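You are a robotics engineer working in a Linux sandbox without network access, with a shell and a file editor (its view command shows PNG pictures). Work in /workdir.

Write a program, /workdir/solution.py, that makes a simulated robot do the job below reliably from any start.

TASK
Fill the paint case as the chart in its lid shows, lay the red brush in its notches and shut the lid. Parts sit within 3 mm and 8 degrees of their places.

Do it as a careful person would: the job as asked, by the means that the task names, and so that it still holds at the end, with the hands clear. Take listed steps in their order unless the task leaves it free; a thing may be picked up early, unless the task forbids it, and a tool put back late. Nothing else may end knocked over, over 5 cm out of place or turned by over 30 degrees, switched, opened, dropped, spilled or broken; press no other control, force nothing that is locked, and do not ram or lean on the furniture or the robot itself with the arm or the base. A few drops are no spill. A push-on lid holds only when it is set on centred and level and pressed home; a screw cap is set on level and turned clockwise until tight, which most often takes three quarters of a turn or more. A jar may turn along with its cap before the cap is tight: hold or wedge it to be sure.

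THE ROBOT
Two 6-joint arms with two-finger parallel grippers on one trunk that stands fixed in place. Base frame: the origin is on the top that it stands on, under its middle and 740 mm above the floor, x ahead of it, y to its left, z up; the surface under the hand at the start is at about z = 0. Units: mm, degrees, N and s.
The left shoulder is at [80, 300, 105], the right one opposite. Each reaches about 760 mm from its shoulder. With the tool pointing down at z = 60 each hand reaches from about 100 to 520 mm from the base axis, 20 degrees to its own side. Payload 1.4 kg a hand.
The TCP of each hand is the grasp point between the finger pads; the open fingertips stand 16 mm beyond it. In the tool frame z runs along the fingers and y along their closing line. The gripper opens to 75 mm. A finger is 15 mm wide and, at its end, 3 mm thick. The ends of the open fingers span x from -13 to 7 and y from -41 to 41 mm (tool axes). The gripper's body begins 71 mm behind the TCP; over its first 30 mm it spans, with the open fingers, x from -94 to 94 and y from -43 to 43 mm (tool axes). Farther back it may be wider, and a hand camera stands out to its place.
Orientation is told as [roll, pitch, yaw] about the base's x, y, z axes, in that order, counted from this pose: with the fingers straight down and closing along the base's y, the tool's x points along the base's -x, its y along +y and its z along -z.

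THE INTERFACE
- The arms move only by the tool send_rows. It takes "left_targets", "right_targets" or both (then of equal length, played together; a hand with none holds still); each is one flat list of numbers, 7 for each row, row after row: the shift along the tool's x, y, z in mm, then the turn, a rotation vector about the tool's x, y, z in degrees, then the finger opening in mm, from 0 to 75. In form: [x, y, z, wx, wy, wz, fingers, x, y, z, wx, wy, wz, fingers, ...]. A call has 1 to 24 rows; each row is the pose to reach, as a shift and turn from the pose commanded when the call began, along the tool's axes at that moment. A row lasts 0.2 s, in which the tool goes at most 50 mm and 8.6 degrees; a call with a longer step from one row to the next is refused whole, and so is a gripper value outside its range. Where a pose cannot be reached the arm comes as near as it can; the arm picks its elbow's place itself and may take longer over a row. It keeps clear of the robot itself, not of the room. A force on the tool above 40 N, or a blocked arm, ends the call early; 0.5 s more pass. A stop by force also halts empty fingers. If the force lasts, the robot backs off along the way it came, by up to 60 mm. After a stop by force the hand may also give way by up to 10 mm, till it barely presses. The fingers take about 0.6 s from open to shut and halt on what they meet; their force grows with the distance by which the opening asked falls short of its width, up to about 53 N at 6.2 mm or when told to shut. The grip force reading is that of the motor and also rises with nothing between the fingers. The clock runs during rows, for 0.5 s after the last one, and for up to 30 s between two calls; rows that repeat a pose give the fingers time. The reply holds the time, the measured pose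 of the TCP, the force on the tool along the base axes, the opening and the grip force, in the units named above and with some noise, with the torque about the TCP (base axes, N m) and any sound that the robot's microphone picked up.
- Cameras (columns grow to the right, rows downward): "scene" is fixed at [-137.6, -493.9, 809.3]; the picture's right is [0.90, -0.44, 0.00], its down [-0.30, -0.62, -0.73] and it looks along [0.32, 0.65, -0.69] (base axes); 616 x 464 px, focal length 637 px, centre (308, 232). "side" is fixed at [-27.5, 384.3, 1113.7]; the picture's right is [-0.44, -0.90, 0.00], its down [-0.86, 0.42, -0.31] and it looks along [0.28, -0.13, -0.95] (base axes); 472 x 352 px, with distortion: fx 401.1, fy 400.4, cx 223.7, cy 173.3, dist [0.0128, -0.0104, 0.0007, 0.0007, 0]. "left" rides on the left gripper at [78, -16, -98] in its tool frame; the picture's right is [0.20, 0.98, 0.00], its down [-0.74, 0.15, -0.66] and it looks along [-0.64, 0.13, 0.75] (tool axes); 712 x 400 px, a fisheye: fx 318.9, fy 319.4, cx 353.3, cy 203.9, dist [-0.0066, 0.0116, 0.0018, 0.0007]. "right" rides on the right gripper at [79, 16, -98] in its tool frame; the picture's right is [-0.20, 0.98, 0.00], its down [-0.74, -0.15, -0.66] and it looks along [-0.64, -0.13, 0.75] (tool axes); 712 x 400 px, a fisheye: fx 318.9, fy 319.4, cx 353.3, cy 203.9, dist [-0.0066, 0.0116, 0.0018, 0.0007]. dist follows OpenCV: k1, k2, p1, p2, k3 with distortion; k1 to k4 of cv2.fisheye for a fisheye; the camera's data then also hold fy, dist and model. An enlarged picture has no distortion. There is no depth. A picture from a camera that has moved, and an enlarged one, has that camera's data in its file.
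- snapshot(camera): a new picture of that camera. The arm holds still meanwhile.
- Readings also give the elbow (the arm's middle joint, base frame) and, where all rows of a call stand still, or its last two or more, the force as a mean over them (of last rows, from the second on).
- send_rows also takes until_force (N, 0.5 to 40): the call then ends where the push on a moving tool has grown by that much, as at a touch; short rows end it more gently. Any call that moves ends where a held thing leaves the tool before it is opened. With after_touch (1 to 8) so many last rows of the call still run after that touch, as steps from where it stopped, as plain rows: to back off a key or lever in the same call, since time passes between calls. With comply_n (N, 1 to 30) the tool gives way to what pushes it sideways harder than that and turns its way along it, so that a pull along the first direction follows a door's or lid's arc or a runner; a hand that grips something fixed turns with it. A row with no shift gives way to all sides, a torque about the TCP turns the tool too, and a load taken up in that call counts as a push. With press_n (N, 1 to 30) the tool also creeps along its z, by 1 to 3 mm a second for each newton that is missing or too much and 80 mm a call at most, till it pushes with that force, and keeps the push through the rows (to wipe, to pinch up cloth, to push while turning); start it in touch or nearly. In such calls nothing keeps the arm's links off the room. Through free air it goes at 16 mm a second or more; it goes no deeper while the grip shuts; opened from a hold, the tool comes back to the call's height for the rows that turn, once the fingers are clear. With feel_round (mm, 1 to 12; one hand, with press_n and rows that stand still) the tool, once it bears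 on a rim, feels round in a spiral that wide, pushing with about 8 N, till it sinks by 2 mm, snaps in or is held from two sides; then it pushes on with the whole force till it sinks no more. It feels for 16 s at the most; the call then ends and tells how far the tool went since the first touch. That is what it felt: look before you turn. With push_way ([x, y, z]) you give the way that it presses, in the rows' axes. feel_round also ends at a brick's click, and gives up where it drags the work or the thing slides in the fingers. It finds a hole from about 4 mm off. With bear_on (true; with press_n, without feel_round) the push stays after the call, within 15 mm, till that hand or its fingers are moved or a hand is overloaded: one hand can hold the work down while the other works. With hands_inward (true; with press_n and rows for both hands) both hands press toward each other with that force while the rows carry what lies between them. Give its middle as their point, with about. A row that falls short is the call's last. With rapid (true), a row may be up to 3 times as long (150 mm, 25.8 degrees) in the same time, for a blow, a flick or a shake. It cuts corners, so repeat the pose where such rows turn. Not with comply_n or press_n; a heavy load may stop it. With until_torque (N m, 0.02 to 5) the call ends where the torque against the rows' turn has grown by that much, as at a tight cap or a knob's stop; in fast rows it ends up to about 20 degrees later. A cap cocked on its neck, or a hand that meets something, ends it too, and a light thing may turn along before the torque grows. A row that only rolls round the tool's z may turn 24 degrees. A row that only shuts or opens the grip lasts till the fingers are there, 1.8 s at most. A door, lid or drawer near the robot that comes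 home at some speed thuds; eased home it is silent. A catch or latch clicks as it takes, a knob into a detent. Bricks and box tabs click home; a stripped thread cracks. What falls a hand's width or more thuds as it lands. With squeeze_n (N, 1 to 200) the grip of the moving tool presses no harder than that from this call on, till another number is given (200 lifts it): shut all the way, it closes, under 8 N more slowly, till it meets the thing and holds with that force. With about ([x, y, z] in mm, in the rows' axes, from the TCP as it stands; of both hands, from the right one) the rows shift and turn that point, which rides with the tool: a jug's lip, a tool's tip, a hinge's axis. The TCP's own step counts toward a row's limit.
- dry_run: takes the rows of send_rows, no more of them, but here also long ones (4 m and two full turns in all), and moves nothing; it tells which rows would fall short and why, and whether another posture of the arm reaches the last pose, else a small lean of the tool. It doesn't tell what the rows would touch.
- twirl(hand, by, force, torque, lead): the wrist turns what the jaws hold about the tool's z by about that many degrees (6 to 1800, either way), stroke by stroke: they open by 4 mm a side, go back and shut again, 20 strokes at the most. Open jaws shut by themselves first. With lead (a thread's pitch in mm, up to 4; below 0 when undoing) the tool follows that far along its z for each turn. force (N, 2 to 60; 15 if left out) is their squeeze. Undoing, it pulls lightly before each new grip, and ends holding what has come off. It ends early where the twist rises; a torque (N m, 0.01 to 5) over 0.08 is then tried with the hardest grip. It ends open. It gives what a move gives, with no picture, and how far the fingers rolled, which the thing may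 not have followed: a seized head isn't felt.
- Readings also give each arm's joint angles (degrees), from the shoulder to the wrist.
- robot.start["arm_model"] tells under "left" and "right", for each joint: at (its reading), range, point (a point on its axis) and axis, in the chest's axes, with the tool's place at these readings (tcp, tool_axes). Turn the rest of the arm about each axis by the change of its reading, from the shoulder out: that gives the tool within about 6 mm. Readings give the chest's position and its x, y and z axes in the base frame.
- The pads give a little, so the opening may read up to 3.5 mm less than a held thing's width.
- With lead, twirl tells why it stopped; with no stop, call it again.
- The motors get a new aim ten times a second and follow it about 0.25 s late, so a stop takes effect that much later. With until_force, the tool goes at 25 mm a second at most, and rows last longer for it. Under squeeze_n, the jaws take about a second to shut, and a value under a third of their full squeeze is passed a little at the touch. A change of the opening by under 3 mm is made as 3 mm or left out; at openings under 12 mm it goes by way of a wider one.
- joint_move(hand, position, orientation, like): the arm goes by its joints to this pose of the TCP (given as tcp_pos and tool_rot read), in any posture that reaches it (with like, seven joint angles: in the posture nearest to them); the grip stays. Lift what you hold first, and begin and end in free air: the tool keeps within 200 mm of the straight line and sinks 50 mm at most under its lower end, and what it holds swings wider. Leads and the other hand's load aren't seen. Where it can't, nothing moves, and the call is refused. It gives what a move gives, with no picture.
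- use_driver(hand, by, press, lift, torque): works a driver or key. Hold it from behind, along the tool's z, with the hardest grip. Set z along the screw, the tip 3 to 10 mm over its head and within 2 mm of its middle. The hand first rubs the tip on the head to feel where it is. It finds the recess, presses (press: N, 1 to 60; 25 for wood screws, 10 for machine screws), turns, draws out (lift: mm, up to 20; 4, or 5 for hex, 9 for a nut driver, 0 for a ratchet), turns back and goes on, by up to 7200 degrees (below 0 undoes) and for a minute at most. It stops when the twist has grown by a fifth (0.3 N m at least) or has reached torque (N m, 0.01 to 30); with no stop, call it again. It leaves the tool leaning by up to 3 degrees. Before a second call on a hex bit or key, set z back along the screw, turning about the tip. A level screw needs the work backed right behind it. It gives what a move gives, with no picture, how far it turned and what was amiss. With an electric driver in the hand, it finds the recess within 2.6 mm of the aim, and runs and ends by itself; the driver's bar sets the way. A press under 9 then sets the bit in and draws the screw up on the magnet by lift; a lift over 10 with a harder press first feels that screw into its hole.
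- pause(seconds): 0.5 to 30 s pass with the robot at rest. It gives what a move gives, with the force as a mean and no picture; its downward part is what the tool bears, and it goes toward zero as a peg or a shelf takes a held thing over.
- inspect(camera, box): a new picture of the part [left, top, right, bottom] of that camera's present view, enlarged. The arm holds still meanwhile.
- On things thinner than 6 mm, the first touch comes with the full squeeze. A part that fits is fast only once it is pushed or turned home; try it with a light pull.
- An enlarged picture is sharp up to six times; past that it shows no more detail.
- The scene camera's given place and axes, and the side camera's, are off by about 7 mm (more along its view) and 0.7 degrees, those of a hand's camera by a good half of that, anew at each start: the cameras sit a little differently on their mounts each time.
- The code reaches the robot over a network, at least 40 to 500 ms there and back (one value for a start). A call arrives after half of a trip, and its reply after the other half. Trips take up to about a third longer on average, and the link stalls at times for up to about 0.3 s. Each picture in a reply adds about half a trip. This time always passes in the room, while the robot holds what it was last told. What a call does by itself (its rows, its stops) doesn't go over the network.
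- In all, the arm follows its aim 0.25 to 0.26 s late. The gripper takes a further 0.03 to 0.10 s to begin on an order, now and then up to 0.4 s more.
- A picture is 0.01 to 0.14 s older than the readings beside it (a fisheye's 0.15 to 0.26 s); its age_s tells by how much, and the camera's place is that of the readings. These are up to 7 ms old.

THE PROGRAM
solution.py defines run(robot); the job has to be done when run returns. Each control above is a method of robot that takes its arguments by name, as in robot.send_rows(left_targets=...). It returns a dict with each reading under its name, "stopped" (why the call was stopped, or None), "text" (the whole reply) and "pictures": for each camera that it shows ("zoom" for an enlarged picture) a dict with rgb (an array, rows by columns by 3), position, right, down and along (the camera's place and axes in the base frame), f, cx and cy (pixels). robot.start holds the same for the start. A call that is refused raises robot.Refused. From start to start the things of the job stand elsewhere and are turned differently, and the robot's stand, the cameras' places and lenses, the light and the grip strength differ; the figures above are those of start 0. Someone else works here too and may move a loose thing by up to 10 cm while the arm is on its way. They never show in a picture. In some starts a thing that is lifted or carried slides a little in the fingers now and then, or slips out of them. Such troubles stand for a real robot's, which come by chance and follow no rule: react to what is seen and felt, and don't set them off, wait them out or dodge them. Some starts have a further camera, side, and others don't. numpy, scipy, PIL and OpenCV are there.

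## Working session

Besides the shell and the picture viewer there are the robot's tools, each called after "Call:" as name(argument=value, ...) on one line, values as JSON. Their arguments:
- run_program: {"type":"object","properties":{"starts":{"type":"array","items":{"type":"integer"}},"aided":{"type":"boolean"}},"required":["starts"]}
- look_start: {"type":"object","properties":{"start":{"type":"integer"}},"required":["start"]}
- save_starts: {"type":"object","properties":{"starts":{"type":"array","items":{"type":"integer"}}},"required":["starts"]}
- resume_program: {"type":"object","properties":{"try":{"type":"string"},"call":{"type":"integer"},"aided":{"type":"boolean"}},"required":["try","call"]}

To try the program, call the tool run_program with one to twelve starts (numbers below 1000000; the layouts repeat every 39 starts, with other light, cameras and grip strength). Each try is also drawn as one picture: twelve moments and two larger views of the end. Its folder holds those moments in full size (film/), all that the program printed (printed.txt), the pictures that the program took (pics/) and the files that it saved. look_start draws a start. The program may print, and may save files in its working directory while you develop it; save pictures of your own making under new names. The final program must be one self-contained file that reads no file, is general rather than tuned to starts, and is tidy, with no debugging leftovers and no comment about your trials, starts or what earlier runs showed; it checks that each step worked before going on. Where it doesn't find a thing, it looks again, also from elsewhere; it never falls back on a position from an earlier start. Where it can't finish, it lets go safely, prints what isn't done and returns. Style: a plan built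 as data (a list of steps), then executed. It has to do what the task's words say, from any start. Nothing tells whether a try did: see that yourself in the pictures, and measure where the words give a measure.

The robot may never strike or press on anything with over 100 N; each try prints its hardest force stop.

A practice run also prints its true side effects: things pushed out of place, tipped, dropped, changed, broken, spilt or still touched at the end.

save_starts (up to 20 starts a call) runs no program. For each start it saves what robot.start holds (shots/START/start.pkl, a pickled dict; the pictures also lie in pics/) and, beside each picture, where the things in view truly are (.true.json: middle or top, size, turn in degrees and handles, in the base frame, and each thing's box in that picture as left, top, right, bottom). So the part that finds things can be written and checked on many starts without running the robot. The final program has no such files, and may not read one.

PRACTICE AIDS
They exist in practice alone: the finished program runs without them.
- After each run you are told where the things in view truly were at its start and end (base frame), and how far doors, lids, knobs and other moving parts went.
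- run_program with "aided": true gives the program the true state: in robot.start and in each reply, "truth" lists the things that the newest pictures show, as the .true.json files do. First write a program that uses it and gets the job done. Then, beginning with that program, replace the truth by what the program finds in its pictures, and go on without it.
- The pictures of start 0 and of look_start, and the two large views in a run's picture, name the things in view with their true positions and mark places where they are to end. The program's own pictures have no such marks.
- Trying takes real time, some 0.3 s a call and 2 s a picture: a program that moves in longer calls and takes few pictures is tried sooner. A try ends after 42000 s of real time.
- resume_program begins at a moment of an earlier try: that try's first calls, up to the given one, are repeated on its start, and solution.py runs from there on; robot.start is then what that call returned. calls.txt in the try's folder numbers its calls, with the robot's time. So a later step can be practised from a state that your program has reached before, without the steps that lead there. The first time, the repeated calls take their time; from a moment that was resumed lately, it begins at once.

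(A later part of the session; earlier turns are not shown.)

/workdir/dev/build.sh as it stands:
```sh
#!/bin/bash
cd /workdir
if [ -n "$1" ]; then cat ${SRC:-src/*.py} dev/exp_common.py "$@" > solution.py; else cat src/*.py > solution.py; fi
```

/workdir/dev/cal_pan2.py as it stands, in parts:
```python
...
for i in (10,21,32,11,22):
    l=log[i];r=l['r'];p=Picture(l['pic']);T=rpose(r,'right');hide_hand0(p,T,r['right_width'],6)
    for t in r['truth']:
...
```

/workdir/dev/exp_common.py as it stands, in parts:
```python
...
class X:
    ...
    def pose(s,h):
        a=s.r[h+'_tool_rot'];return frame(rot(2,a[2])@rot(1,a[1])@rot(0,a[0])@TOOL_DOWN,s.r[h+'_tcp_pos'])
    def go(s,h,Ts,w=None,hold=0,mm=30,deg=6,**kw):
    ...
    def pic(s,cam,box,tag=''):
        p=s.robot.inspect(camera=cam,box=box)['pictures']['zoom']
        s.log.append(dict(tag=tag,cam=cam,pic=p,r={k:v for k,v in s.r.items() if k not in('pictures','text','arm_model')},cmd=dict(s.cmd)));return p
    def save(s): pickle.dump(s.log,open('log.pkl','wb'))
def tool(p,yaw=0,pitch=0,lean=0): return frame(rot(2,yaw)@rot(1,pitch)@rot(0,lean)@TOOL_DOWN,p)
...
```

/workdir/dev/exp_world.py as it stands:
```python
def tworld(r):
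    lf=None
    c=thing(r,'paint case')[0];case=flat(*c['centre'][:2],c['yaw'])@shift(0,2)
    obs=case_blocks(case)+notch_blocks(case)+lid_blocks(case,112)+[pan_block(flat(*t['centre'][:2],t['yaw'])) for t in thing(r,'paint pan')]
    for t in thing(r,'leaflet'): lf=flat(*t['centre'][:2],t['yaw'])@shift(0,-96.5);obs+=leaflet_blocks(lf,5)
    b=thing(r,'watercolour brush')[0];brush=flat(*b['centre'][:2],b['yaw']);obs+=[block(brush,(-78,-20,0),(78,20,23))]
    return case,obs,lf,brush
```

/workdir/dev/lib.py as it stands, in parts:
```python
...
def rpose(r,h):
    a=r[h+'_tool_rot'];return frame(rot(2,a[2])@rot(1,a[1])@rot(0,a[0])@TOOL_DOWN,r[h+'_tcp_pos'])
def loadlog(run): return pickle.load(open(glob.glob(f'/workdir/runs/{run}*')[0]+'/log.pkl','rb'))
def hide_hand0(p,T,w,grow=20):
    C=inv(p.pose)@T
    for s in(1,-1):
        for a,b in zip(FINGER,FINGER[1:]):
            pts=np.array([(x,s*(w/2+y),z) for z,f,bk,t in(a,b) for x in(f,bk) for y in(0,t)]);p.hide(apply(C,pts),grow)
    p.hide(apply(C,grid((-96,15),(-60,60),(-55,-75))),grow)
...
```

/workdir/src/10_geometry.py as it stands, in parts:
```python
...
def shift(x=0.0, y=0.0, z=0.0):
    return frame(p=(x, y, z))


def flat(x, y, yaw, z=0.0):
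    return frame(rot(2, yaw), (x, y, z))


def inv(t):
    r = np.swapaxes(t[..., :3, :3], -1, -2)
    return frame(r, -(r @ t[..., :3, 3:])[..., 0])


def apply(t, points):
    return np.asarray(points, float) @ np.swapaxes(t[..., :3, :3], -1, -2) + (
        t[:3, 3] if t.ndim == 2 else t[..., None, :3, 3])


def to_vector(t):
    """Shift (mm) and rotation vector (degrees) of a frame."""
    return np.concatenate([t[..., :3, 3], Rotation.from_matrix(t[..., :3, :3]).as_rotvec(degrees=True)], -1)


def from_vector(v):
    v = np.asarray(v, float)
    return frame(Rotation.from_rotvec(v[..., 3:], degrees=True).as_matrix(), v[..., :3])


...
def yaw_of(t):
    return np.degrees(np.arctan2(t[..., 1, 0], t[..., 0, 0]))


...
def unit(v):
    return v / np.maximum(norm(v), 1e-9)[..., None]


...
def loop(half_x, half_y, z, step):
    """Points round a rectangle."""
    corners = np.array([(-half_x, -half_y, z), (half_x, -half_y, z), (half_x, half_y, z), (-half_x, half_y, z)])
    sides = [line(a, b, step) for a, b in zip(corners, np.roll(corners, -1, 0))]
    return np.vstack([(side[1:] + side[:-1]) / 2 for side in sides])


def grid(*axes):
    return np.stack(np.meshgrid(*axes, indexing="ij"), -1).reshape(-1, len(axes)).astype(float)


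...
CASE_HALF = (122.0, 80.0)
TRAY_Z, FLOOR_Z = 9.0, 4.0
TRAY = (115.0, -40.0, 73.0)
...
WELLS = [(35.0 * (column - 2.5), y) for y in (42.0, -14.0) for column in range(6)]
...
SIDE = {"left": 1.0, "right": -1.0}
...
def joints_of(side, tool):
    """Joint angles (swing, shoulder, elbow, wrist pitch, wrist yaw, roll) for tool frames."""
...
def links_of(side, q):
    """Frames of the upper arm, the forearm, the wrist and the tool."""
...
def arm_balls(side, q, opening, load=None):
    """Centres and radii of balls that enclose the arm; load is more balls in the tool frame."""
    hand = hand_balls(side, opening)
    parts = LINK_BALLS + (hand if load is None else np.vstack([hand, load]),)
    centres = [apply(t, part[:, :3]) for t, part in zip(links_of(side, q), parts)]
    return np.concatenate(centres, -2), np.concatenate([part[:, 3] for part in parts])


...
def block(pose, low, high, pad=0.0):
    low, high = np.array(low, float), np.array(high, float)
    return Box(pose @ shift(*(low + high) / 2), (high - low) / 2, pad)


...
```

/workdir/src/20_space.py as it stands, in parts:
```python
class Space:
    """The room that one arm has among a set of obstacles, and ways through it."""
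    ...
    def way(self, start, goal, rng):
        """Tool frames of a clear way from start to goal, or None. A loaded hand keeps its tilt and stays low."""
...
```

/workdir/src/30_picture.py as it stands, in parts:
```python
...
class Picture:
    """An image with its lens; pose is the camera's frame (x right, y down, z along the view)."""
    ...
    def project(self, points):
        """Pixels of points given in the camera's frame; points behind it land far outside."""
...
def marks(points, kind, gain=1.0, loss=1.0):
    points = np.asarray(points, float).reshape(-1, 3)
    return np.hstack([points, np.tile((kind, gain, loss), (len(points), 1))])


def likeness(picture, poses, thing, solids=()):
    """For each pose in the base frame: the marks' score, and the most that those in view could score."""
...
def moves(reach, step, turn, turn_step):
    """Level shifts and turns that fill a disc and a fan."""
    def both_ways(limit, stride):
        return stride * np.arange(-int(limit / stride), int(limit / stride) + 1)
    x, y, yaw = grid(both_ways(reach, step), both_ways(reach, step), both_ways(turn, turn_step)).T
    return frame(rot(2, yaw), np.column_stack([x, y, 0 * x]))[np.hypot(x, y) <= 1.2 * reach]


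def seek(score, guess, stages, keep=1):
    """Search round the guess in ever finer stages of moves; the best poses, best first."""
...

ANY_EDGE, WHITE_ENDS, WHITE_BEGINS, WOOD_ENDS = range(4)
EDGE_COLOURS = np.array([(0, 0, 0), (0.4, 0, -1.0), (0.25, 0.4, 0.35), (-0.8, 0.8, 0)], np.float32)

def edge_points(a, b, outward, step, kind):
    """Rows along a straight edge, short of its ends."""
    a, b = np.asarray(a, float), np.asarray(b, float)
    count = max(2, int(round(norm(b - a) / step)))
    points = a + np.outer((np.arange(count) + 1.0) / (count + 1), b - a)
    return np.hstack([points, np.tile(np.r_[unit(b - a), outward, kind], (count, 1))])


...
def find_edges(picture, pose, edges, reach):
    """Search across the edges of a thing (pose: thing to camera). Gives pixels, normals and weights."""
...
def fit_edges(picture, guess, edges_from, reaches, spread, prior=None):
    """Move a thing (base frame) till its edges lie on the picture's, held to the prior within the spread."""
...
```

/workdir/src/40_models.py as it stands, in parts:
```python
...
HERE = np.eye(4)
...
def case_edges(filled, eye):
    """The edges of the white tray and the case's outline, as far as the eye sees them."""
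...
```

View /workdir/view/m.png

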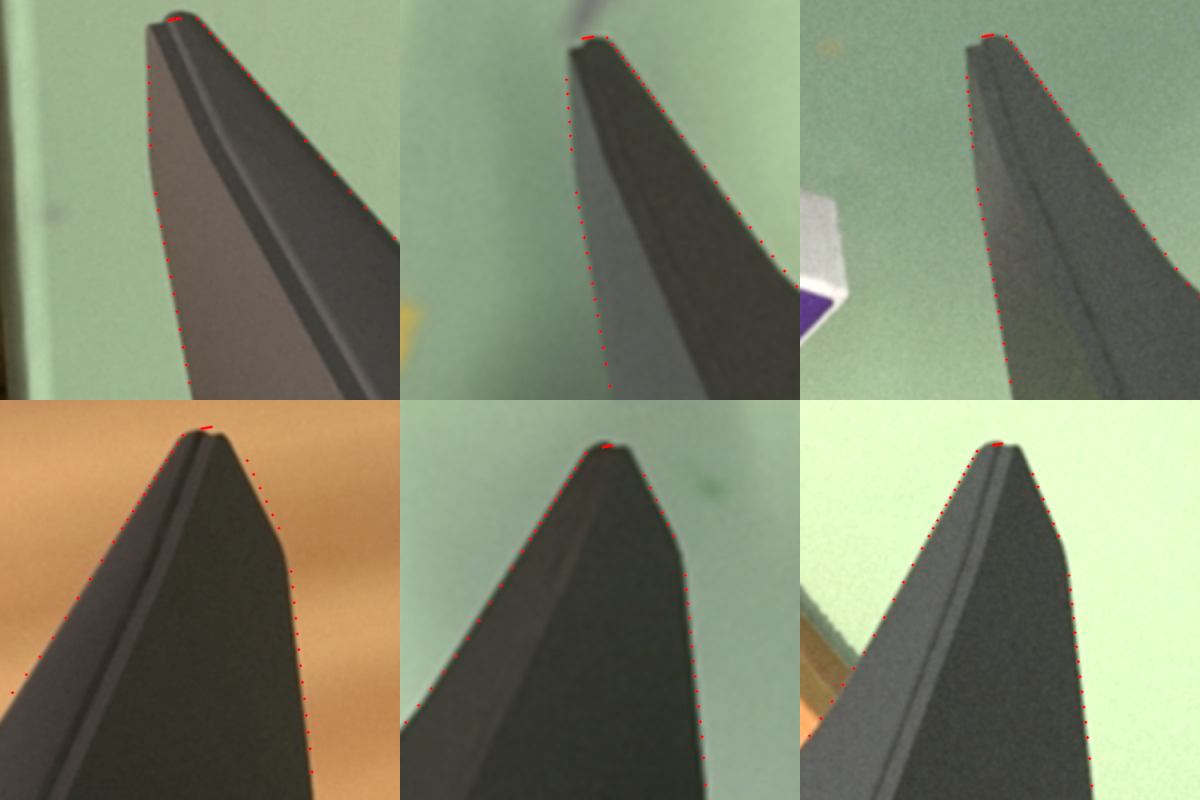

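```bash
cd /workdir/dev && cat > cal_finger.py <<'E'
from lib import *
M0=from_vector([78.5,16.2,-97.8,-29.5,-36.28,96.85])
data=[]
for t,r in loadlog('007'):
    if t[0] in 'ft' and t[1:] in('75','50'): data.append((0,Picture(r['pictures']['zoom']),float(t[1:])))
L=loadlog('009');data+=[(1,Picture(L[i]['pic']),75.) for i in(38,39,40)]
L=loadlog('011');data+=[(2,Picture(L[i]['pic']),L[i]['r']['right_width']) for i in(0,1,11,12,23,24)]
off=np.array([(-4.3,-.7,7,0,0,0),(3,5.4,-.5,0,0,0),(1.5,0.2,1.6,0,0,0)]);
v=np.array([7,2.6,7.5,8.5,-5,-27.,6,-4,0,0,6.5,0,0,0])
def seg(a,b,o,n):
    a,b=np.array(a,float),np.array(b,float);f=(np.arange(n)[:,None]+.5)/n;return np.hstack([a+f*(b-a),np.tile(np.r_[unit(b-a),o,0],(n,1))])
def edges(v,w):
    rows=[]
    for s in(1,-1):
        y=lambda t:s*(w/2+t+v[9])
        rows+=[seg((v[0],y(v[1]),14),(v[2],y(v[3]),-14),(1,s,0),20),seg((v[4],y(0),14),(v[5],y(0),-14),(-1,-s,0),20),
               seg((5.5,y(0),16+v[8]),(-3,y(0),16+v[11]),(0,-s,0),8),seg((v[10],y(1.4),16),(v[10],y(2.2),16),(1,0,1),4)]
    return np.vstack(rows)
def M(o): return shift(*o[:3])@M0@from_vector(np.r_[0,0,0,o[3:]])
for it,reach in enumerate((12,8,6,4,3,3)):
    D=[]
    for g,p,w in data:
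        found,nn,wt=find_edges(p,inv(M(off[g])),edges(v,w),reach*max(1,p.focal[0]/800));D.append((found,nn,np.nan_to_num(wt)))
    def res(x):
        o=x[:18].reshape(3,6);return np.concatenate([((p.project(apply(inv(M(o[g])),edges(x[18:],w)[:,:3]))-f)*nn).sum(1)*wt*min(1,800/p.focal[0]) for (g,p,w),(f,nn,wt) in zip(data,D)]+[(x[18:]-v)*.1,[(x[28]-6.5)*30]*30,(o/[4,4,4,.4,.4,.4]).ravel()*.5])
    s=least_squares(res,np.r_[off.ravel(),v],loss='cauchy',f_scale=max(.7,reach/4),max_nfev=25);off=s.x[:18].reshape(3,6);v=s.x[18:]
print(off,v,np.percentile(abs(s.fun),[50,80,90]))
E
python3 cal_finger.py
```

```text
[[-2.12 -0.97  4.68 -0.15  0.12  0.51]
 [ 4.67  6.61 -3.    0.05 -0.54 -0.09]
 [ 3.14  0.41 -1.28  0.15 -0.12  0.01]] [  9.31   2.34   9.36   7.26  -1.21 -23.59   6.    -4.    -3.3   -0.17   6.5   -3.72   0.     0.  ] [0.2  0.55 0.83]
```

```bash
cd /workdir && cat >> src/40_models.py <<'E'


def finger_edges(opening):
    """The outline of the open fingers' ends as the hand's camera sees it."""
    rows = []
    for s in (1, -1):
        inner = s * opening / 2
        rows += [edge_points((6.8, inner + s * 2.0, 15), (6.8, inner + s * 7.4, -12), (1, s, 0), 1.5, DARK_ENDS),
                 edge_points((-5.3, inner, 15), (-26.5, inner, -11.5), (-1, -s, 0), 2, DARK_ENDS),
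                 edge_points((4, inner, 15.5), (-5, inner, 15.2), (0, -s, 0), 1, DARK_ENDS),
                 edge_points((6.8, inner + s * 1.1, 14.7), (6.8, inner + s * 2.1, 14.7), (1, 0, 1), 0.2, DARK_ENDS)]
    return np.vstack(rows)
E
sed -i 's/^ANY_EDGE, WHITE_ENDS, WHITE_BEGINS, WOOD_ENDS = range(4)/ANY_EDGE, WHITE_ENDS, WHITE_BEGINS, WOOD_ENDS, DARK_ENDS = range(5)/; s/(-0.8, 0.8, 0)\], np.float32)/(-0.8, 0.8, 0), (0.3, 0.4, 0.3)], np.float32)/' src/30_picture.py
cd dev && cat > cal_finger2.py <<'E'
from lib import *
def mount0(h):
    M=from_vector([78.5,16.2,-97.8,-29.5,-36.28,96.85]);F=np.diag([1,-1,1,1.])
    return M if h=='right' else F@M@np.diag([-1,1,1,1.])
def cal(p,h,w):
    p.pose=mount0(h);best=None;d=p.pose[:3,2]
    for a in(0,-6,6):
        f=fit_edges(p,shift(*d*a),lambda e:finger_edges(w),np.array((14,9,6,4,3,2,2))*max(1,p.focal[0]/450),[4,4,4,.4,.4,.4],HERE)
        if best is None or f.found>best.found: best=f
    return best
if __name__=='__main__':
  rows=[]
  for n in range(39):
    s=pickle.load(open(f'/workdir/shots/{n}/start.pkl','rb'))
    for h in SIDE:
        p=Picture(s['pictures'][h]);w=s[h+'_width']
        if n==0: print(to_vector(inv(mount0(h))@inv(rpose(s,h))@p.pose))
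        f=cal(p,h,w);M=inv(f.pose)@p.pose;rows.append(np.r_[n,SIDE[h],f.share,M[:3,3]-p.pose[:3,3],to_vector(inv(f.pose))[3:]])
  R=np.array(rows);print(np.percentile(R[:,2],[0,10,25,50,90]))
  for k in(1,-1):
    A=R[(R[:,1]==k)&(R[:,2]>.6)];print(len(A),A.mean(0),A.std(0))
  print(R[[13,19,25]])
  L=loadlog('009');data=[(Picture(L[i]['pic']),75.) for i in(0,1,38,39,40)]
  L=loadlog('011');data+=[(Picture(L[i]['pic']),L[i]['r']['right_width']) for i in(0,1,11,12,23,24)]
  for p,w in data:
    f=cal(p,'right',w);M=inv(f.pose)@p.pose;print(round(f.share,2),M[:3,3]-p.pose[:3,3],to_vector(inv(f.pose)),np.sqrt(np.diag(f.covariance)))
E
python3 cal_finger2.py
```

```text
[-0.42 -0.53 -0.27  0.01 -0.07  0.08]
[ 1.46 -1.1  -0.73 -0.06  0.04 -0.01]
[0.85 0.93 0.97 0.99 1.  ]
39 [19.    1.    0.98  0.75 -0.    0.57 -0.07 -0.15  0.05] [11.25  0.    0.04  3.94  2.04  3.78  0.15  0.06  0.15]
39 [19.   -1.    0.98  0.4  -0.56  0.25 -0.11 -0.12 -0.04] [11.25  0.    0.03  3.12  2.37  3.19  0.17  0.07  0.17]
[[ 6.   -1.    0.99  2.85  5.26 -0.21  0.08 -0.16 -0.18]
 [ 9.   -1.    0.98  1.18 -0.03  1.78 -0.01 -0.15 -0.17]
 [12.   -1.    0.97 -4.92 -1.    7.79 -0.32 -0.27  0.21]]
0.46 [-2.1   0.83  7.27] [-2.3   1.28  7.18  0.07 -0.05 -0.42] [0.28 0.25 0.48 0.31 0.34 0.29]
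0.54 [-0.91  1.73  5.1 ] [-1.16  2.32  4.99 -0.19 -0.11 -0.2 ] [0.16 0.14 0.28 0.24 0.3  0.27]
0.51 [-1.16  1.49  5.94] [-1.53  1.99  5.72 -0.05 -0.17 -0.3 ] [0.24 0.21 0.39 0.31 0.34 0.28]
0.96 [ 3.14  5.26 -0.26] [ 2.65  5.3  -0.65  0.12 -0.26 -0.18] [0.09 0.08 0.16 0.18 0.29 0.19]
0.97 [ 3.23  5.32 -0.77] [ 2.84  5.38 -1.07  0.09 -0.2  -0.16] [0.1  0.08 0.16 0.19 0.29 0.2 ]
0.85 [ 1.32 -0.09  1.22] [ 1.07  0.2   1.06 -0.05 -0.12 -0.15] [0.1  0.07 0.17 0.17 0.3  0.2 ]
0.86 [ 1.32 -0.07  1.2 ] [ 1.07  0.21  1.05 -0.05 -0.13 -0.13] [0.1  0.07 0.17 0.17 0.3  0.21]
0.85 [ 1.28 -0.02  1.21] [ 1.03  0.22  1.04 -0.08 -0.14 -0.08] [0.1  0.07 0.17 0.18 0.31 0.22]
0.86 [ 1.29 -0.06  1.23] [ 1.02  0.22  1.06 -0.09 -0.14 -0.09] [0.1  0.07 0.17 0.17 0.3  0.21]
0.82 [ 1.25 -0.1   1.35] [ 0.98  0.2   1.18 -0.07 -0.14 -0.13] [0.1  0.07 0.17 0.18 0.31 0.21]
0.83 [ 1.26 -0.14  1.32] [ 0.99  0.19  1.15 -0.09 -0.14 -0.14] [0.1  0.07 0.17 0.17 0.3  0.21]
```

```bash
cd /workdir
cat > dev/exp_servo.py <<'E'
def run(robot):
    x=X(robot);rng=np.random.default_rng(0);h='right'
    case,obs,lf,brush=tworld(robot.start)
    def space(h):
        o='left' if h=='right' else 'right'
        return Space(h,obs,x.w[h],other=arm_balls(o,joints_of(o,x.pose(o)),x.w[o]))
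    def travel(h,T):
        p=space(h).way(x.cmd[h],T,rng);x.go(h,p[::-1][::2][::-1],hold=1,mm=40,deg=7)
    fk=lambda q:links_of(h,np.array(q))[3]
    def rec(tag):
        x.pic(h,[206,60,506,360],tag)
    for pitch in (0,-15):
        T=tool(apply(case,(40,-25,42)),yaw_of(case)+90,pitch);travel(h,T);q0=joints_of(h,T)
        sg=np.sign(joints_of(h,shift(0,0,-5)@T)-q0+1e-6);print(q0,joints_of(h,shift(0,0,-5)@T)-q0)
        for mode in('plain','side','dither'):
            for k in range(6):
                q=q0+rng.uniform(-.4,.4,6)
                x.go(h,fk(q+rng.choice([-1.5,1.5],6)))
                if mode=='plain': x.go(h,fk(q),hold=1)
                if mode=='side': x.go(h,fk([q-sg*1.5]*2+[q-sg*1,q-sg*.5,q]),hold=1)
                if mode=='dither': x.go(h,fk([q+(-1)**j*a for j,a in enumerate(np.linspace(1,0,11)) for _ in(0,1)]))
                rec(f'{mode}{pitch}')
        q=q0.copy();x.go(h,fk([q-sg*1.5]*2+[q-sg*1,q-sg*.5,q]),hold=1);rec(f'inc{pitch}')
        for d in(.05,.05,.1,.1,.2,-.2,-.2,-.2,-.2,-.2,-.2,-.2):
            q=q+d*sg;x.go(h,fk(q),hold=1);rec(f'inc{pitch}')
    x.save()
E
dev/build.sh dev/exp_world.py dev/exp_servo.py
```

```text
(no output)
```

Call:
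run_program(starts=[9], aided=true)

```text
start 9: the program ran to its end; ended at 163 s after 162 calls; force stops 0; side effects: none; picture: runs/012_start9/film.png
truly, at the start (base frame, mm): paint case middle [362.0, -108.0, 9.0], turned -91.0 degrees; paint pan middle [562.0, -318.0, 8.0], turned 177.0 degrees; paint pan middle [340.0, -507.0, 8.0], turned 101.0 degrees; paint pan middle [90.0, 6.0, 8.0], turned 73.0 degrees; paint pan middle [198.0, -285.0, 8.0], turned -55.0 degrees; paint pan middle [188.0, -66.0, 8.0], turned 48.0 degrees; paint pan middle [191.0, 174.0, 8.0], turned -151.0 degrees; paint pan middle [332.0, 240.0, 8.0], turned 48.0 degrees; paint pan middle [192.0, -467.0, 8.0], turned -38.0 degrees; paint pan middle [186.0, -134.0, 8.0], turned 177.0 degrees; paint pan middle [517.0, -125.0, 8.0], turned -26.0 degrees; paint pan middle [270.0, 84.0, 8.0], turned 36.0 degrees; paint pan middle [420.0, 71.0, 8.0], turned -168.0 degrees; watercolour brush middle [389.0, -341.0, 18.0], turned -83.0 degrees; brush rest middle [389.0, -341.0, 10.0], turned -83.0 degrees; paint case lid middle [485.0, -111.0, 84.0], turned to 112.0 degrees (shut 0.0, open 112.0)
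truly, at the end (base frame, mm): paint case middle [380.0, -132.0, 9.0], turned -88.0 degrees; paint pan middle [562.0, -318.0, 8.0], turned 177.0 degrees; paint pan middle [340.0, -507.0, 8.0], turned 101.0 degrees; paint pan middle [90.0, 6.0, 8.0], turned 73.0 degrees; paint pan middle [198.0, -285.0, 8.0], turned -55.0 degrees; paint pan middle [188.0, -66.0, 8.0], turned 48.0 degrees; paint pan middle [191.0, 174.0, 8.0], turned -151.0 degrees; paint pan middle [332.0, 240.0, 8.0], turned 48.0 degrees; paint pan middle [192.0, -467.0, 8.0], turned -38.0 degrees; paint pan middle [186.0, -134.0, 8.0], turned 177.0 degrees; paint pan middle [517.0, -125.0, 8.0], turned -26.0 degrees; paint pan middle [270.0, 84.0, 8.0], turned 36.0 degrees; paint pan middle [420.0, 71.0, 8.0], turned -168.0 degrees; watercolour brush middle [389.0, -341.0, 18.0], turned -83.0 degrees; paint case lid middle [503.0, -127.0, 84.0], turned to 112.0 degrees (shut 0.0, open 112.0); brush rest middle [389.0, -341.0, 10.0], turned -83.0 degrees
truly, parts that move: paint case lid turns from 0 (shut) to 112 (open) degrees: 112 at the start, 112 to 112 on the way, 112 at the end
[25.2  20.79 98.96 60.24  0.   26.2 ] [ 0.    0.31  0.75 -1.06  0.    0.  ]
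[ 28.75   8.88 113.31  44.72  -7.38  28.91] [ 0.    0.36  0.78 -1.14  0.    0.  ]
```

```bash
cd /workdir/dev && cat >> ../src/40_models.py <<'E'


CASE_SOLID = [block(HERE, (-CASE_HALF[0], -CASE_HALF[1], 0), (*CASE_HALF, TRAY_Z - 1))]


def tray_marks(filled):
    """Marks on the tray, in its empty wells and on the wood round it, and on the table outside."""
    side, front, back = TRAY
    bars = [(35.0 * k + 1.5 * np.sign(k) * (abs(k) == 3), y, TRAY_Z) for k in range(-3, 4) for y in (-24, -4, 32, 52)]
    bands = grid(np.linspace(-105, 105, 13), (-36.5, 14, 67), (TRAY_Z,))
    wells = [(x + dx, y + dy, TRAY_Z - 1) for k, (x, y) in enumerate(WELLS) if k not in filled
             for dx, dy in grid((-6, 6), (-11, 11))]
    channel = grid((-100, -75, -55, -20, 0, 20, 55, 75, 100), (-52, -66), (TRAY_Z - 1,))
    outside = loop(CASE_HALF[0] + 16, CASE_HALF[1] + 16, 0, 25)
    return np.vstack([marks(bars, WHITE), marks(bands, WHITE), marks(wells, WOOD), marks(channel, WOOD),
                      marks(loop(side + 3.5, back + 3.5, TRAY_Z, 25), WOOD),
                      marks(outside[outside[:, 1] < CASE_HALF[1]], GREEN, 0.4, 0.8)])
E
cat > an_servo.py <<'E'
from lib import *
from cal_finger2 import mount0,cal
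log=loadlog('012');s=pickle.load(open('/workdir/shots/9/start.pkl','rb'));p=Picture(s['pictures']['right']);f=cal(p,'right',75);M=inv(f.pose)@p.pose
rows=[];G=None;last=None
for i,l in enumerate(log):
    r=l['r'];T=rpose(r,'right');p=Picture(l['pic']);p.pose=T@M;hide_hand0(p,T,75,6)
    c=[t for t in r['truth'] if t['name']=='paint case'][0];case=flat(*c['centre'][:2],c['yaw']);key=(c['centre'],c['yaw'])
    if key!=last:
        print('case',i,r['clock'],key);G=seek(lambda P:likeness(p,P,tray_marks([]),CASE_SOLID)[0],case,[moves(24,4,6,3),moves(3,1,2,1)])[0];last=key;ref=None
        f=fit_edges(p,G,lambda e:case_edges([],e),(20,14,10,6,4,3,2),[9]*6)
    else: f=fit_edges(p,G,lambda e:case_edges([],e),(10,6,4,3,2),[9]*6)
    G=f.pose
    if ref is None or l['tag']!=log[i-1]['tag']: ref=f.pose
    c=l['cmd']['right'];qc,qr=joints_of('right',c),joints_of('right',T)
    Tt=ref@inv(f.pose)@T;tip=lambda T:apply(T,(0,0,22))
    print('%2d %-9s'%(i,l['tag']),'%.2f'%f.share,qr-qc,'read-cmd',tip(T)-tip(c),'true-read',tip(Tt)-tip(T),to_vector(inv(T)@Tt)[3:])
E
python3 an_servo.py
```

```text
case 0 4.9 ([362.0, -108.0, 9.0], -91.0)
 0 plain0    0.91 [ 0.24 -0.02 -0.06  0.36 -0.62  0.54] read-cmd [-0.87 -0.8   0.39] true-read [ 0.  0. -0.] [-0.  0.  0.]
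 1 plain0    0.90 [-0.15 -0.25  0.18  0.03  0.3  -0.17] read-cmd [-0.77 -0.28  0.79] true-read [ 1.13 -1.19  0.24] [-0.04  0.11  0.15]
 2 plain0    0.90 [-0.02  0.2  -0.13 -0.09 -0.3  -0.24] read-cmd [ 1.25 -0.82 -0.74] true-read [ 1.15 -1.29 -0.16] [ 0.03 -0.01  0.15]
 3 plain0    0.90 [-0.1  -0.03 -0.16  0.45  0.26  0.3 ] read-cmd [-1.11  0.04  1.12] true-read [ 1.14 -1.21  0.12] [-0.01  0.02  0.19]
 4 plain0    0.90 [ 0.04 -0.22  0.11  0.15  0.3  -0.11] read-cmd [-1.45  0.58  0.96] true-read [ 0.11 -0.04  0.09] [-0.06  0.06 -0.11]
 5 plain0    0.89 [-0.14 -0.05  0.39 -0.28  0.38  0.05] read-cmd [-1.    0.08 -1.21] true-read [ 0.96 -1.11 -0.31] [-0.03  0.12  0.2 ]
case 6 16.8 ([381.0, -132.0, 9.0], -88.0)
 6 side0     0.94 [ 0.07 -0.06 -0.17  0.31 -0.48 -0.22] read-cmd [ 0.17 -1.42  0.96] true-read [ 0.  0. -0.] [-0.  0.  0.]
 7 side0     0.97 [ 0.06 -0.29  0.28  0.04 -0.24 -0.17] read-cmd [-1.07 -1.16  0.46] true-read [ 0.69 -0.54  0.15] [-0.11 -0.04  0.16]
 8 side0     0.94 [ 0.1  -0.06  0.17 -0.02 -0.25  0.  ] read-cmd [-0.67 -0.64 -0.42] true-read [-0.05 -0.74  0.48] [ 0.11 -0.03  0.08]
 9 side0     0.95 [ 0.11 -0.4   0.29 -0.07 -0.28 -0.11] read-cmd [-0.57 -0.72  0.89] true-read [ 0.25 -0.38  0.02] [-0.08 -0.03  0.  ]
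10 side0     0.96 [ 0.08 -0.15  0.02  0.19 -0.19 -0.11] read-cmd [-0.66 -0.57  0.76] true-read [ 0.31 -0.17  0.55] [-0.13 -0.12 -0.17]
11 side0     0.96 [ 0.03 -0.36  0.16  0.11 -0.26 -0.29] read-cmd [-0.52 -1.25  1.28] true-read [ 0.05 -0.02  0.11] [-0.02 -0.05 -0.03]
12 dither0   0.93 [-0.1  -0.04  0.14 -0.12 -0.03 -0.08] read-cmd [ 0.11 -0.74 -0.42] true-read [ 0.  0. -0.] [-0. -0.  0.]
13 dither0   0.94 [ 0.05 -0.06  0.09  0.06 -0.1  -0.13] read-cmd [-0.6  -0.46  0.01] true-read [ 0.04 -0.8  -0.08] [-0.05  0.1   0.1 ]
14 dither0   0.91 [ 0.13  0.03 -0.09  0.06 -0.01  0.03] read-cmd [-0.17  0.69  0.16] true-read [ 0.11 -0.43 -0.13] [-0.02  0.    0.04]
15 dither0   0.90 [ 0.08  0.07 -0.04  0.07 -0.15  0.08] read-cmd [-0.15 -0.08 -0.22] true-read [ 0.12 -0.89 -0.14] [-0.06  0.02 -0.05]
16 dither0   0.94 [ 0.11  0.02 -0.01  0.05 -0.09  0.07] read-cmd [-0.35  0.24 -0.07] true-read [ 0.41 -1.02 -0.11] [-0.03  0.04  0.1 ]
17 dither0   0.93 [0.17 0.03 0.08 0.06 0.04 0.07] read-cmd [-1.24  0.66 -0.4 ] true-read [ 0.57 -1.14 -0.05] [-0.03  0.02  0.08]
18 inc0      0.95 [ 0.05 -0.29  0.22  0.07 -0.22 -0.35] read-cmd [-0.87 -1.18  0.7 ] true-read [ 0.  0. -0.] [-0. -0. -0.]
19 inc0      0.95 [ 0.06 -0.25  0.16  0.13 -0.23 -0.34] read-cmd [-0.88 -1.16  0.75] true-read [-0.06 -0.07 -0.17] [ 0.05  0.   -0.02]
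20 inc0      0.95 [ 0.08 -0.29  0.05  0.14 -0.32 -0.32] read-cmd [-0.22 -1.03  1.31] true-read [-0.32  0.01 -0.36] [ 0.01  0.04 -0.03]
21 inc0      0.93 [ 0.11  0.09 -0.17  0.28 -0.34 -0.09] read-cmd [-0.22 -0.7   0.21] true-read [-0.35 -0.3  -0.32] [ 0.06 -0.04 -0.01]
22 inc0      0.93 [ 0.16 -0.05 -0.19  0.34 -0.43 -0.04] read-cmd [-0.16 -0.74  1.01] true-read [-0.16 -0.12 -0.24] [ 0.06 -0.04 -0.  ]
23 inc0      0.89 [ 0.06 -0.12  0.12  0.12 -0.19 -0.05] read-cmd [-0.88 -0.79  0.22] true-read [-0.71  0.41 -0.21] [ 0.05 -0.02 -0.13]
24 inc0      0.90 [ 0.1   0.14 -0.12  0.12 -0.08  0.1 ] read-cmd [-0.23  0.27 -0.28] true-read [-0.86  1.14 -0.52] [-0.02  0.   -0.23]
25 inc0      0.89 [ 0.2   0.02  0.19 -0.18  0.08  0.2 ] read-cmd [-0.93  1.19 -0.89] true-read [-1.13  1.41 -0.34] [ 0.02  0.09 -0.23]
26 inc0      0.91 [ 0.12  0.14  0.3  -0.3   0.23  0.22] read-cmd [-1.19  1.18 -1.91] true-read [-1.15  1.64 -0.55] [ 0.02  0.16 -0.21]
27 inc0      0.94 [ 0.12  0.12  0.25 -0.3   0.3   0.42] read-cmd [-0.95  1.68 -1.63] true-read [-1.15  1.63 -0.62] [-0.08  0.13 -0.21]
28 inc0      0.93 [ 0.24  0.25  0.09 -0.21  0.1   0.34] read-cmd [-0.7   1.78 -1.75] true-read [-0.66  1.38 -0.56] [-0.03  0.08 -0.16]
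29 inc0      0.96 [ 0.09  0.09  0.14 -0.25  0.13  0.39] read-cmd [-0.2   1.2  -1.09] true-read [-0.84  2.11 -0.78] [-0.12  0.11 -0.26]
30 inc0      0.98 [ 0.02  0.18  0.09 -0.23  0.38  0.42] read-cmd [-0.28  1.68 -1.32] true-read [-0.89  2.11 -0.72] [-0.04  0.15 -0.3 ]
31 plain-15  0.93 [-0.01  0.25 -0.23  0.46 -0.18 -0.37] read-cmd [-0.68 -1.4  -0.42] true-read [ 0.  0. -0.] [-0.  0. -0.]
32 plain-15  0.93 [ 0.11  0.07 -0.01  0.28  0.28  0.23] read-cmd [-1.93  0.87 -0.43] true-read [-0.9   1.81 -0.07] [-0.16 -0.01 -0.3 ]
33 plain-15  0.94 [ 0.31 -0.04  0.23 -0.29 -0.44  0.16] read-cmd [-0.13  0.37 -0.73] true-read [-0.74  0.86 -0.33] [-0.12  0.05 -0.34]
34 plain-15  0.93 [ 0.17  0.19 -0.2   0.35 -0.42  0.35] read-cmd [-0.37 -0.47 -0.18] true-read [-0.01 -0.24 -0.67] [0.12 0.28 0.07]
35 plain-15  0.92 [ 0.06  0.29 -0.29  0.48  0.14  0.53] read-cmd [-1.18  0.66 -0.4 ] true-read [-1.11  1.84 -0.28] [-0.14  0.03 -0.29]
36 plain-15  0.93 [ 0.16 -0.24  0.08  0.22 -0.21  0.25] read-cmd [-1.1  -0.18  0.81] true-read [-0.7   1.81  0.41] [-0.02 -0.18 -0.51]
37 side-15   0.93 [ 0.17 -0.19 -0.05  0.5  -0.37  0.14] read-cmd [-1.44 -0.96  1.03] true-read [ 0.  0. -0.] [0. 0. 0.]
38 side-15   0.93 [ 0.09 -0.24 -0.08  0.35 -0.21 -0.15] read-cmd [-0.6  -0.64  1.53] true-read [ 0.05  0.22 -0.03] [-0.02  0.07  0.08]
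39 side-15   0.93 [ 0.19 -0.33  0.26  0.05 -0.36  0.12] read-cmd [-1.05 -0.65  0.57] true-read [-0.19  0.27 -0.06] [-0.07  0.07  0.01]
40 side-15   0.93 [ 0.2  -0.45  0.1   0.38 -0.44  0.17] read-cmd [-1.31 -0.97  1.8 ] true-read [ 0.18  0.26 -0.11] [-0.04  0.05  0.04]
41 side-15   0.93 [ 0.32 -0.28  0.11  0.25 -0.42  0.19] read-cmd [-1.38 -0.19  0.9 ] true-read [0.08 0.02 0.21] [-0.02  0.    0.06]
42 side-15   0.94 [ 0.21 -0.25  0.26  0.15 -0.5  -0.05] read-cmd [-1.43 -1.37  0.11] true-read [0.21 0.34 0.08] [-0.06  0.07  0.04]
43 dither-15 0.93 [ 0.22  0.06 -0.12  0.27 -0.09  0.21] read-cmd [-0.94  0.72  0.18] true-read [ 0.  0. -0.] [-0. -0. -0.]
44 dither-15 0.93 [ 0.22  0.02  0.15  0.06 -0.09  0.33] read-cmd [-1.49  0.47 -0.79] true-read [-0.48  0.32 -0.25] [ 0.06  0.1  -0.09]
case 45 129.3 ([380.0, -132.0, 9.0], -88.0)
45 dither-15 0.94 [ 0.14 -0.01  0.04  0.11 -0.09  0.17] read-cmd [-0.85  0.19 -0.17] true-read [ 0.  0. -0.] [ 0. -0.  0.]
46 dither-15 0.93 [ 0.15  0.04  0.17  0.   -0.22  0.3 ] read-cmd [-1.01 -0.22 -0.98] true-read [0.1  0.11 0.3 ] [-0.09 -0.02 -0.11]
47 dither-15 0.92 [ 0.31  0.02 -0.09  0.17 -0.21  0.36] read-cmd [-0.71  1.05  0.24] true-read [ 0.34 -0.45 -0.07] [ 0.01  0.06 -0.09]
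48 dither-15 0.91 [ 0.14 -0.   -0.08  0.07  0.    0.12] read-cmd [-0.27  0.88  0.34] true-read [ 0.45 -0.41 -0.14] [0.01 0.03 0.08]
49 inc-15    0.93 [ 0.21 -0.23  0.02  0.34 -0.45  0.22] read-cmd [-1.07 -0.76  1.01] true-read [ 0.  0. -0.] [-0. -0.  0.]
50 inc-15    0.93 [ 0.12 -0.31  0.25  0.14 -0.49  0.13] read-cmd [-1.03 -1.52  0.49] true-read [-0.06  0.21 -0.  ] [ 0.01  0.03 -0.01]
51 inc-15    0.93 [ 0.18 -0.34  0.24  0.14 -0.56  0.19] read-cmd [-1.   -1.39  0.66] true-read [-0.06 -0.01 -0.11] [ 0.03  0.09 -0.01]
52 inc-15    0.93 [-0.02 -0.1  -0.01  0.34 -0.13  0.03] read-cmd [-0.9  -1.09  0.46] true-read [-0.25  0.39 -0.1 ] [ 0.04 -0.   -0.03]
53 inc-15    0.92 [ 0.11 -0.06 -0.07  0.35 -0.21  0.06] read-cmd [-0.95 -0.59  0.49] true-read [-0.17 -0.3  -0.2 ] [ 0.1   0.01 -0.  ]
54 inc-15    0.92 [ 0.3  -0.31  0.21  0.04 -0.46  0.23] read-cmd [-0.93 -0.18  0.69] true-read [-0.26 -0.28 -0.32] [0.09 0.08 0.02]
55 inc-15    0.91 [ 0.13 -0.09  0.2  -0.13 -0.19  0.25] read-cmd [-0.48  0.06 -0.39] true-read [-1.21  1.36 -0.46] [ 0.04  0.06 -0.16]
56 inc-15    0.92 [ 0.17  0.05  0.14 -0.19 -0.09  0.46] read-cmd [-0.37  0.88 -0.86] true-read [-1.49  1.35 -0.89] [ 0.04  0.2  -0.14]
57 inc-15    0.93 [ 0.04  0.33 -0.31  0.17  0.16  0.44] read-cmd [ 0.19  1.32 -0.36] true-read [-0.86  1.39 -0.57] [-0.01  0.03 -0.17]
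58 inc-15    0.93 [ 0.31  0.27 -0.15  0.02 -0.23  0.58] read-cmd [-0.06  1.54 -0.72] true-read [-0.56  0.91 -0.43] [-0.06  0.06 -0.05]
59 inc-15    0.94 [ 0.19  0.36 -0.16  0.11  0.    0.66] read-cmd [-0.57  1.39 -1.23] true-read [-0.81  1.76 -0.62] [-0.05  0.12 -0.21]
60 inc-15    0.93 [ 0.16  0.06  0.12 -0.23  0.17  0.28] read-cmd [-0.48  1.65 -0.8 ] true-read [-0.89  1.74 -0.32] [-0.07  0.15 -0.17]
61 inc-15    0.94 [ 0.29  0.18 -0.   -0.11 -0.11  0.4 ] read-cmd [-0.35  1.6  -0.9 ] true-read [-0.66  1.28 -0.64] [-0.11  0.11 -0.16]
```

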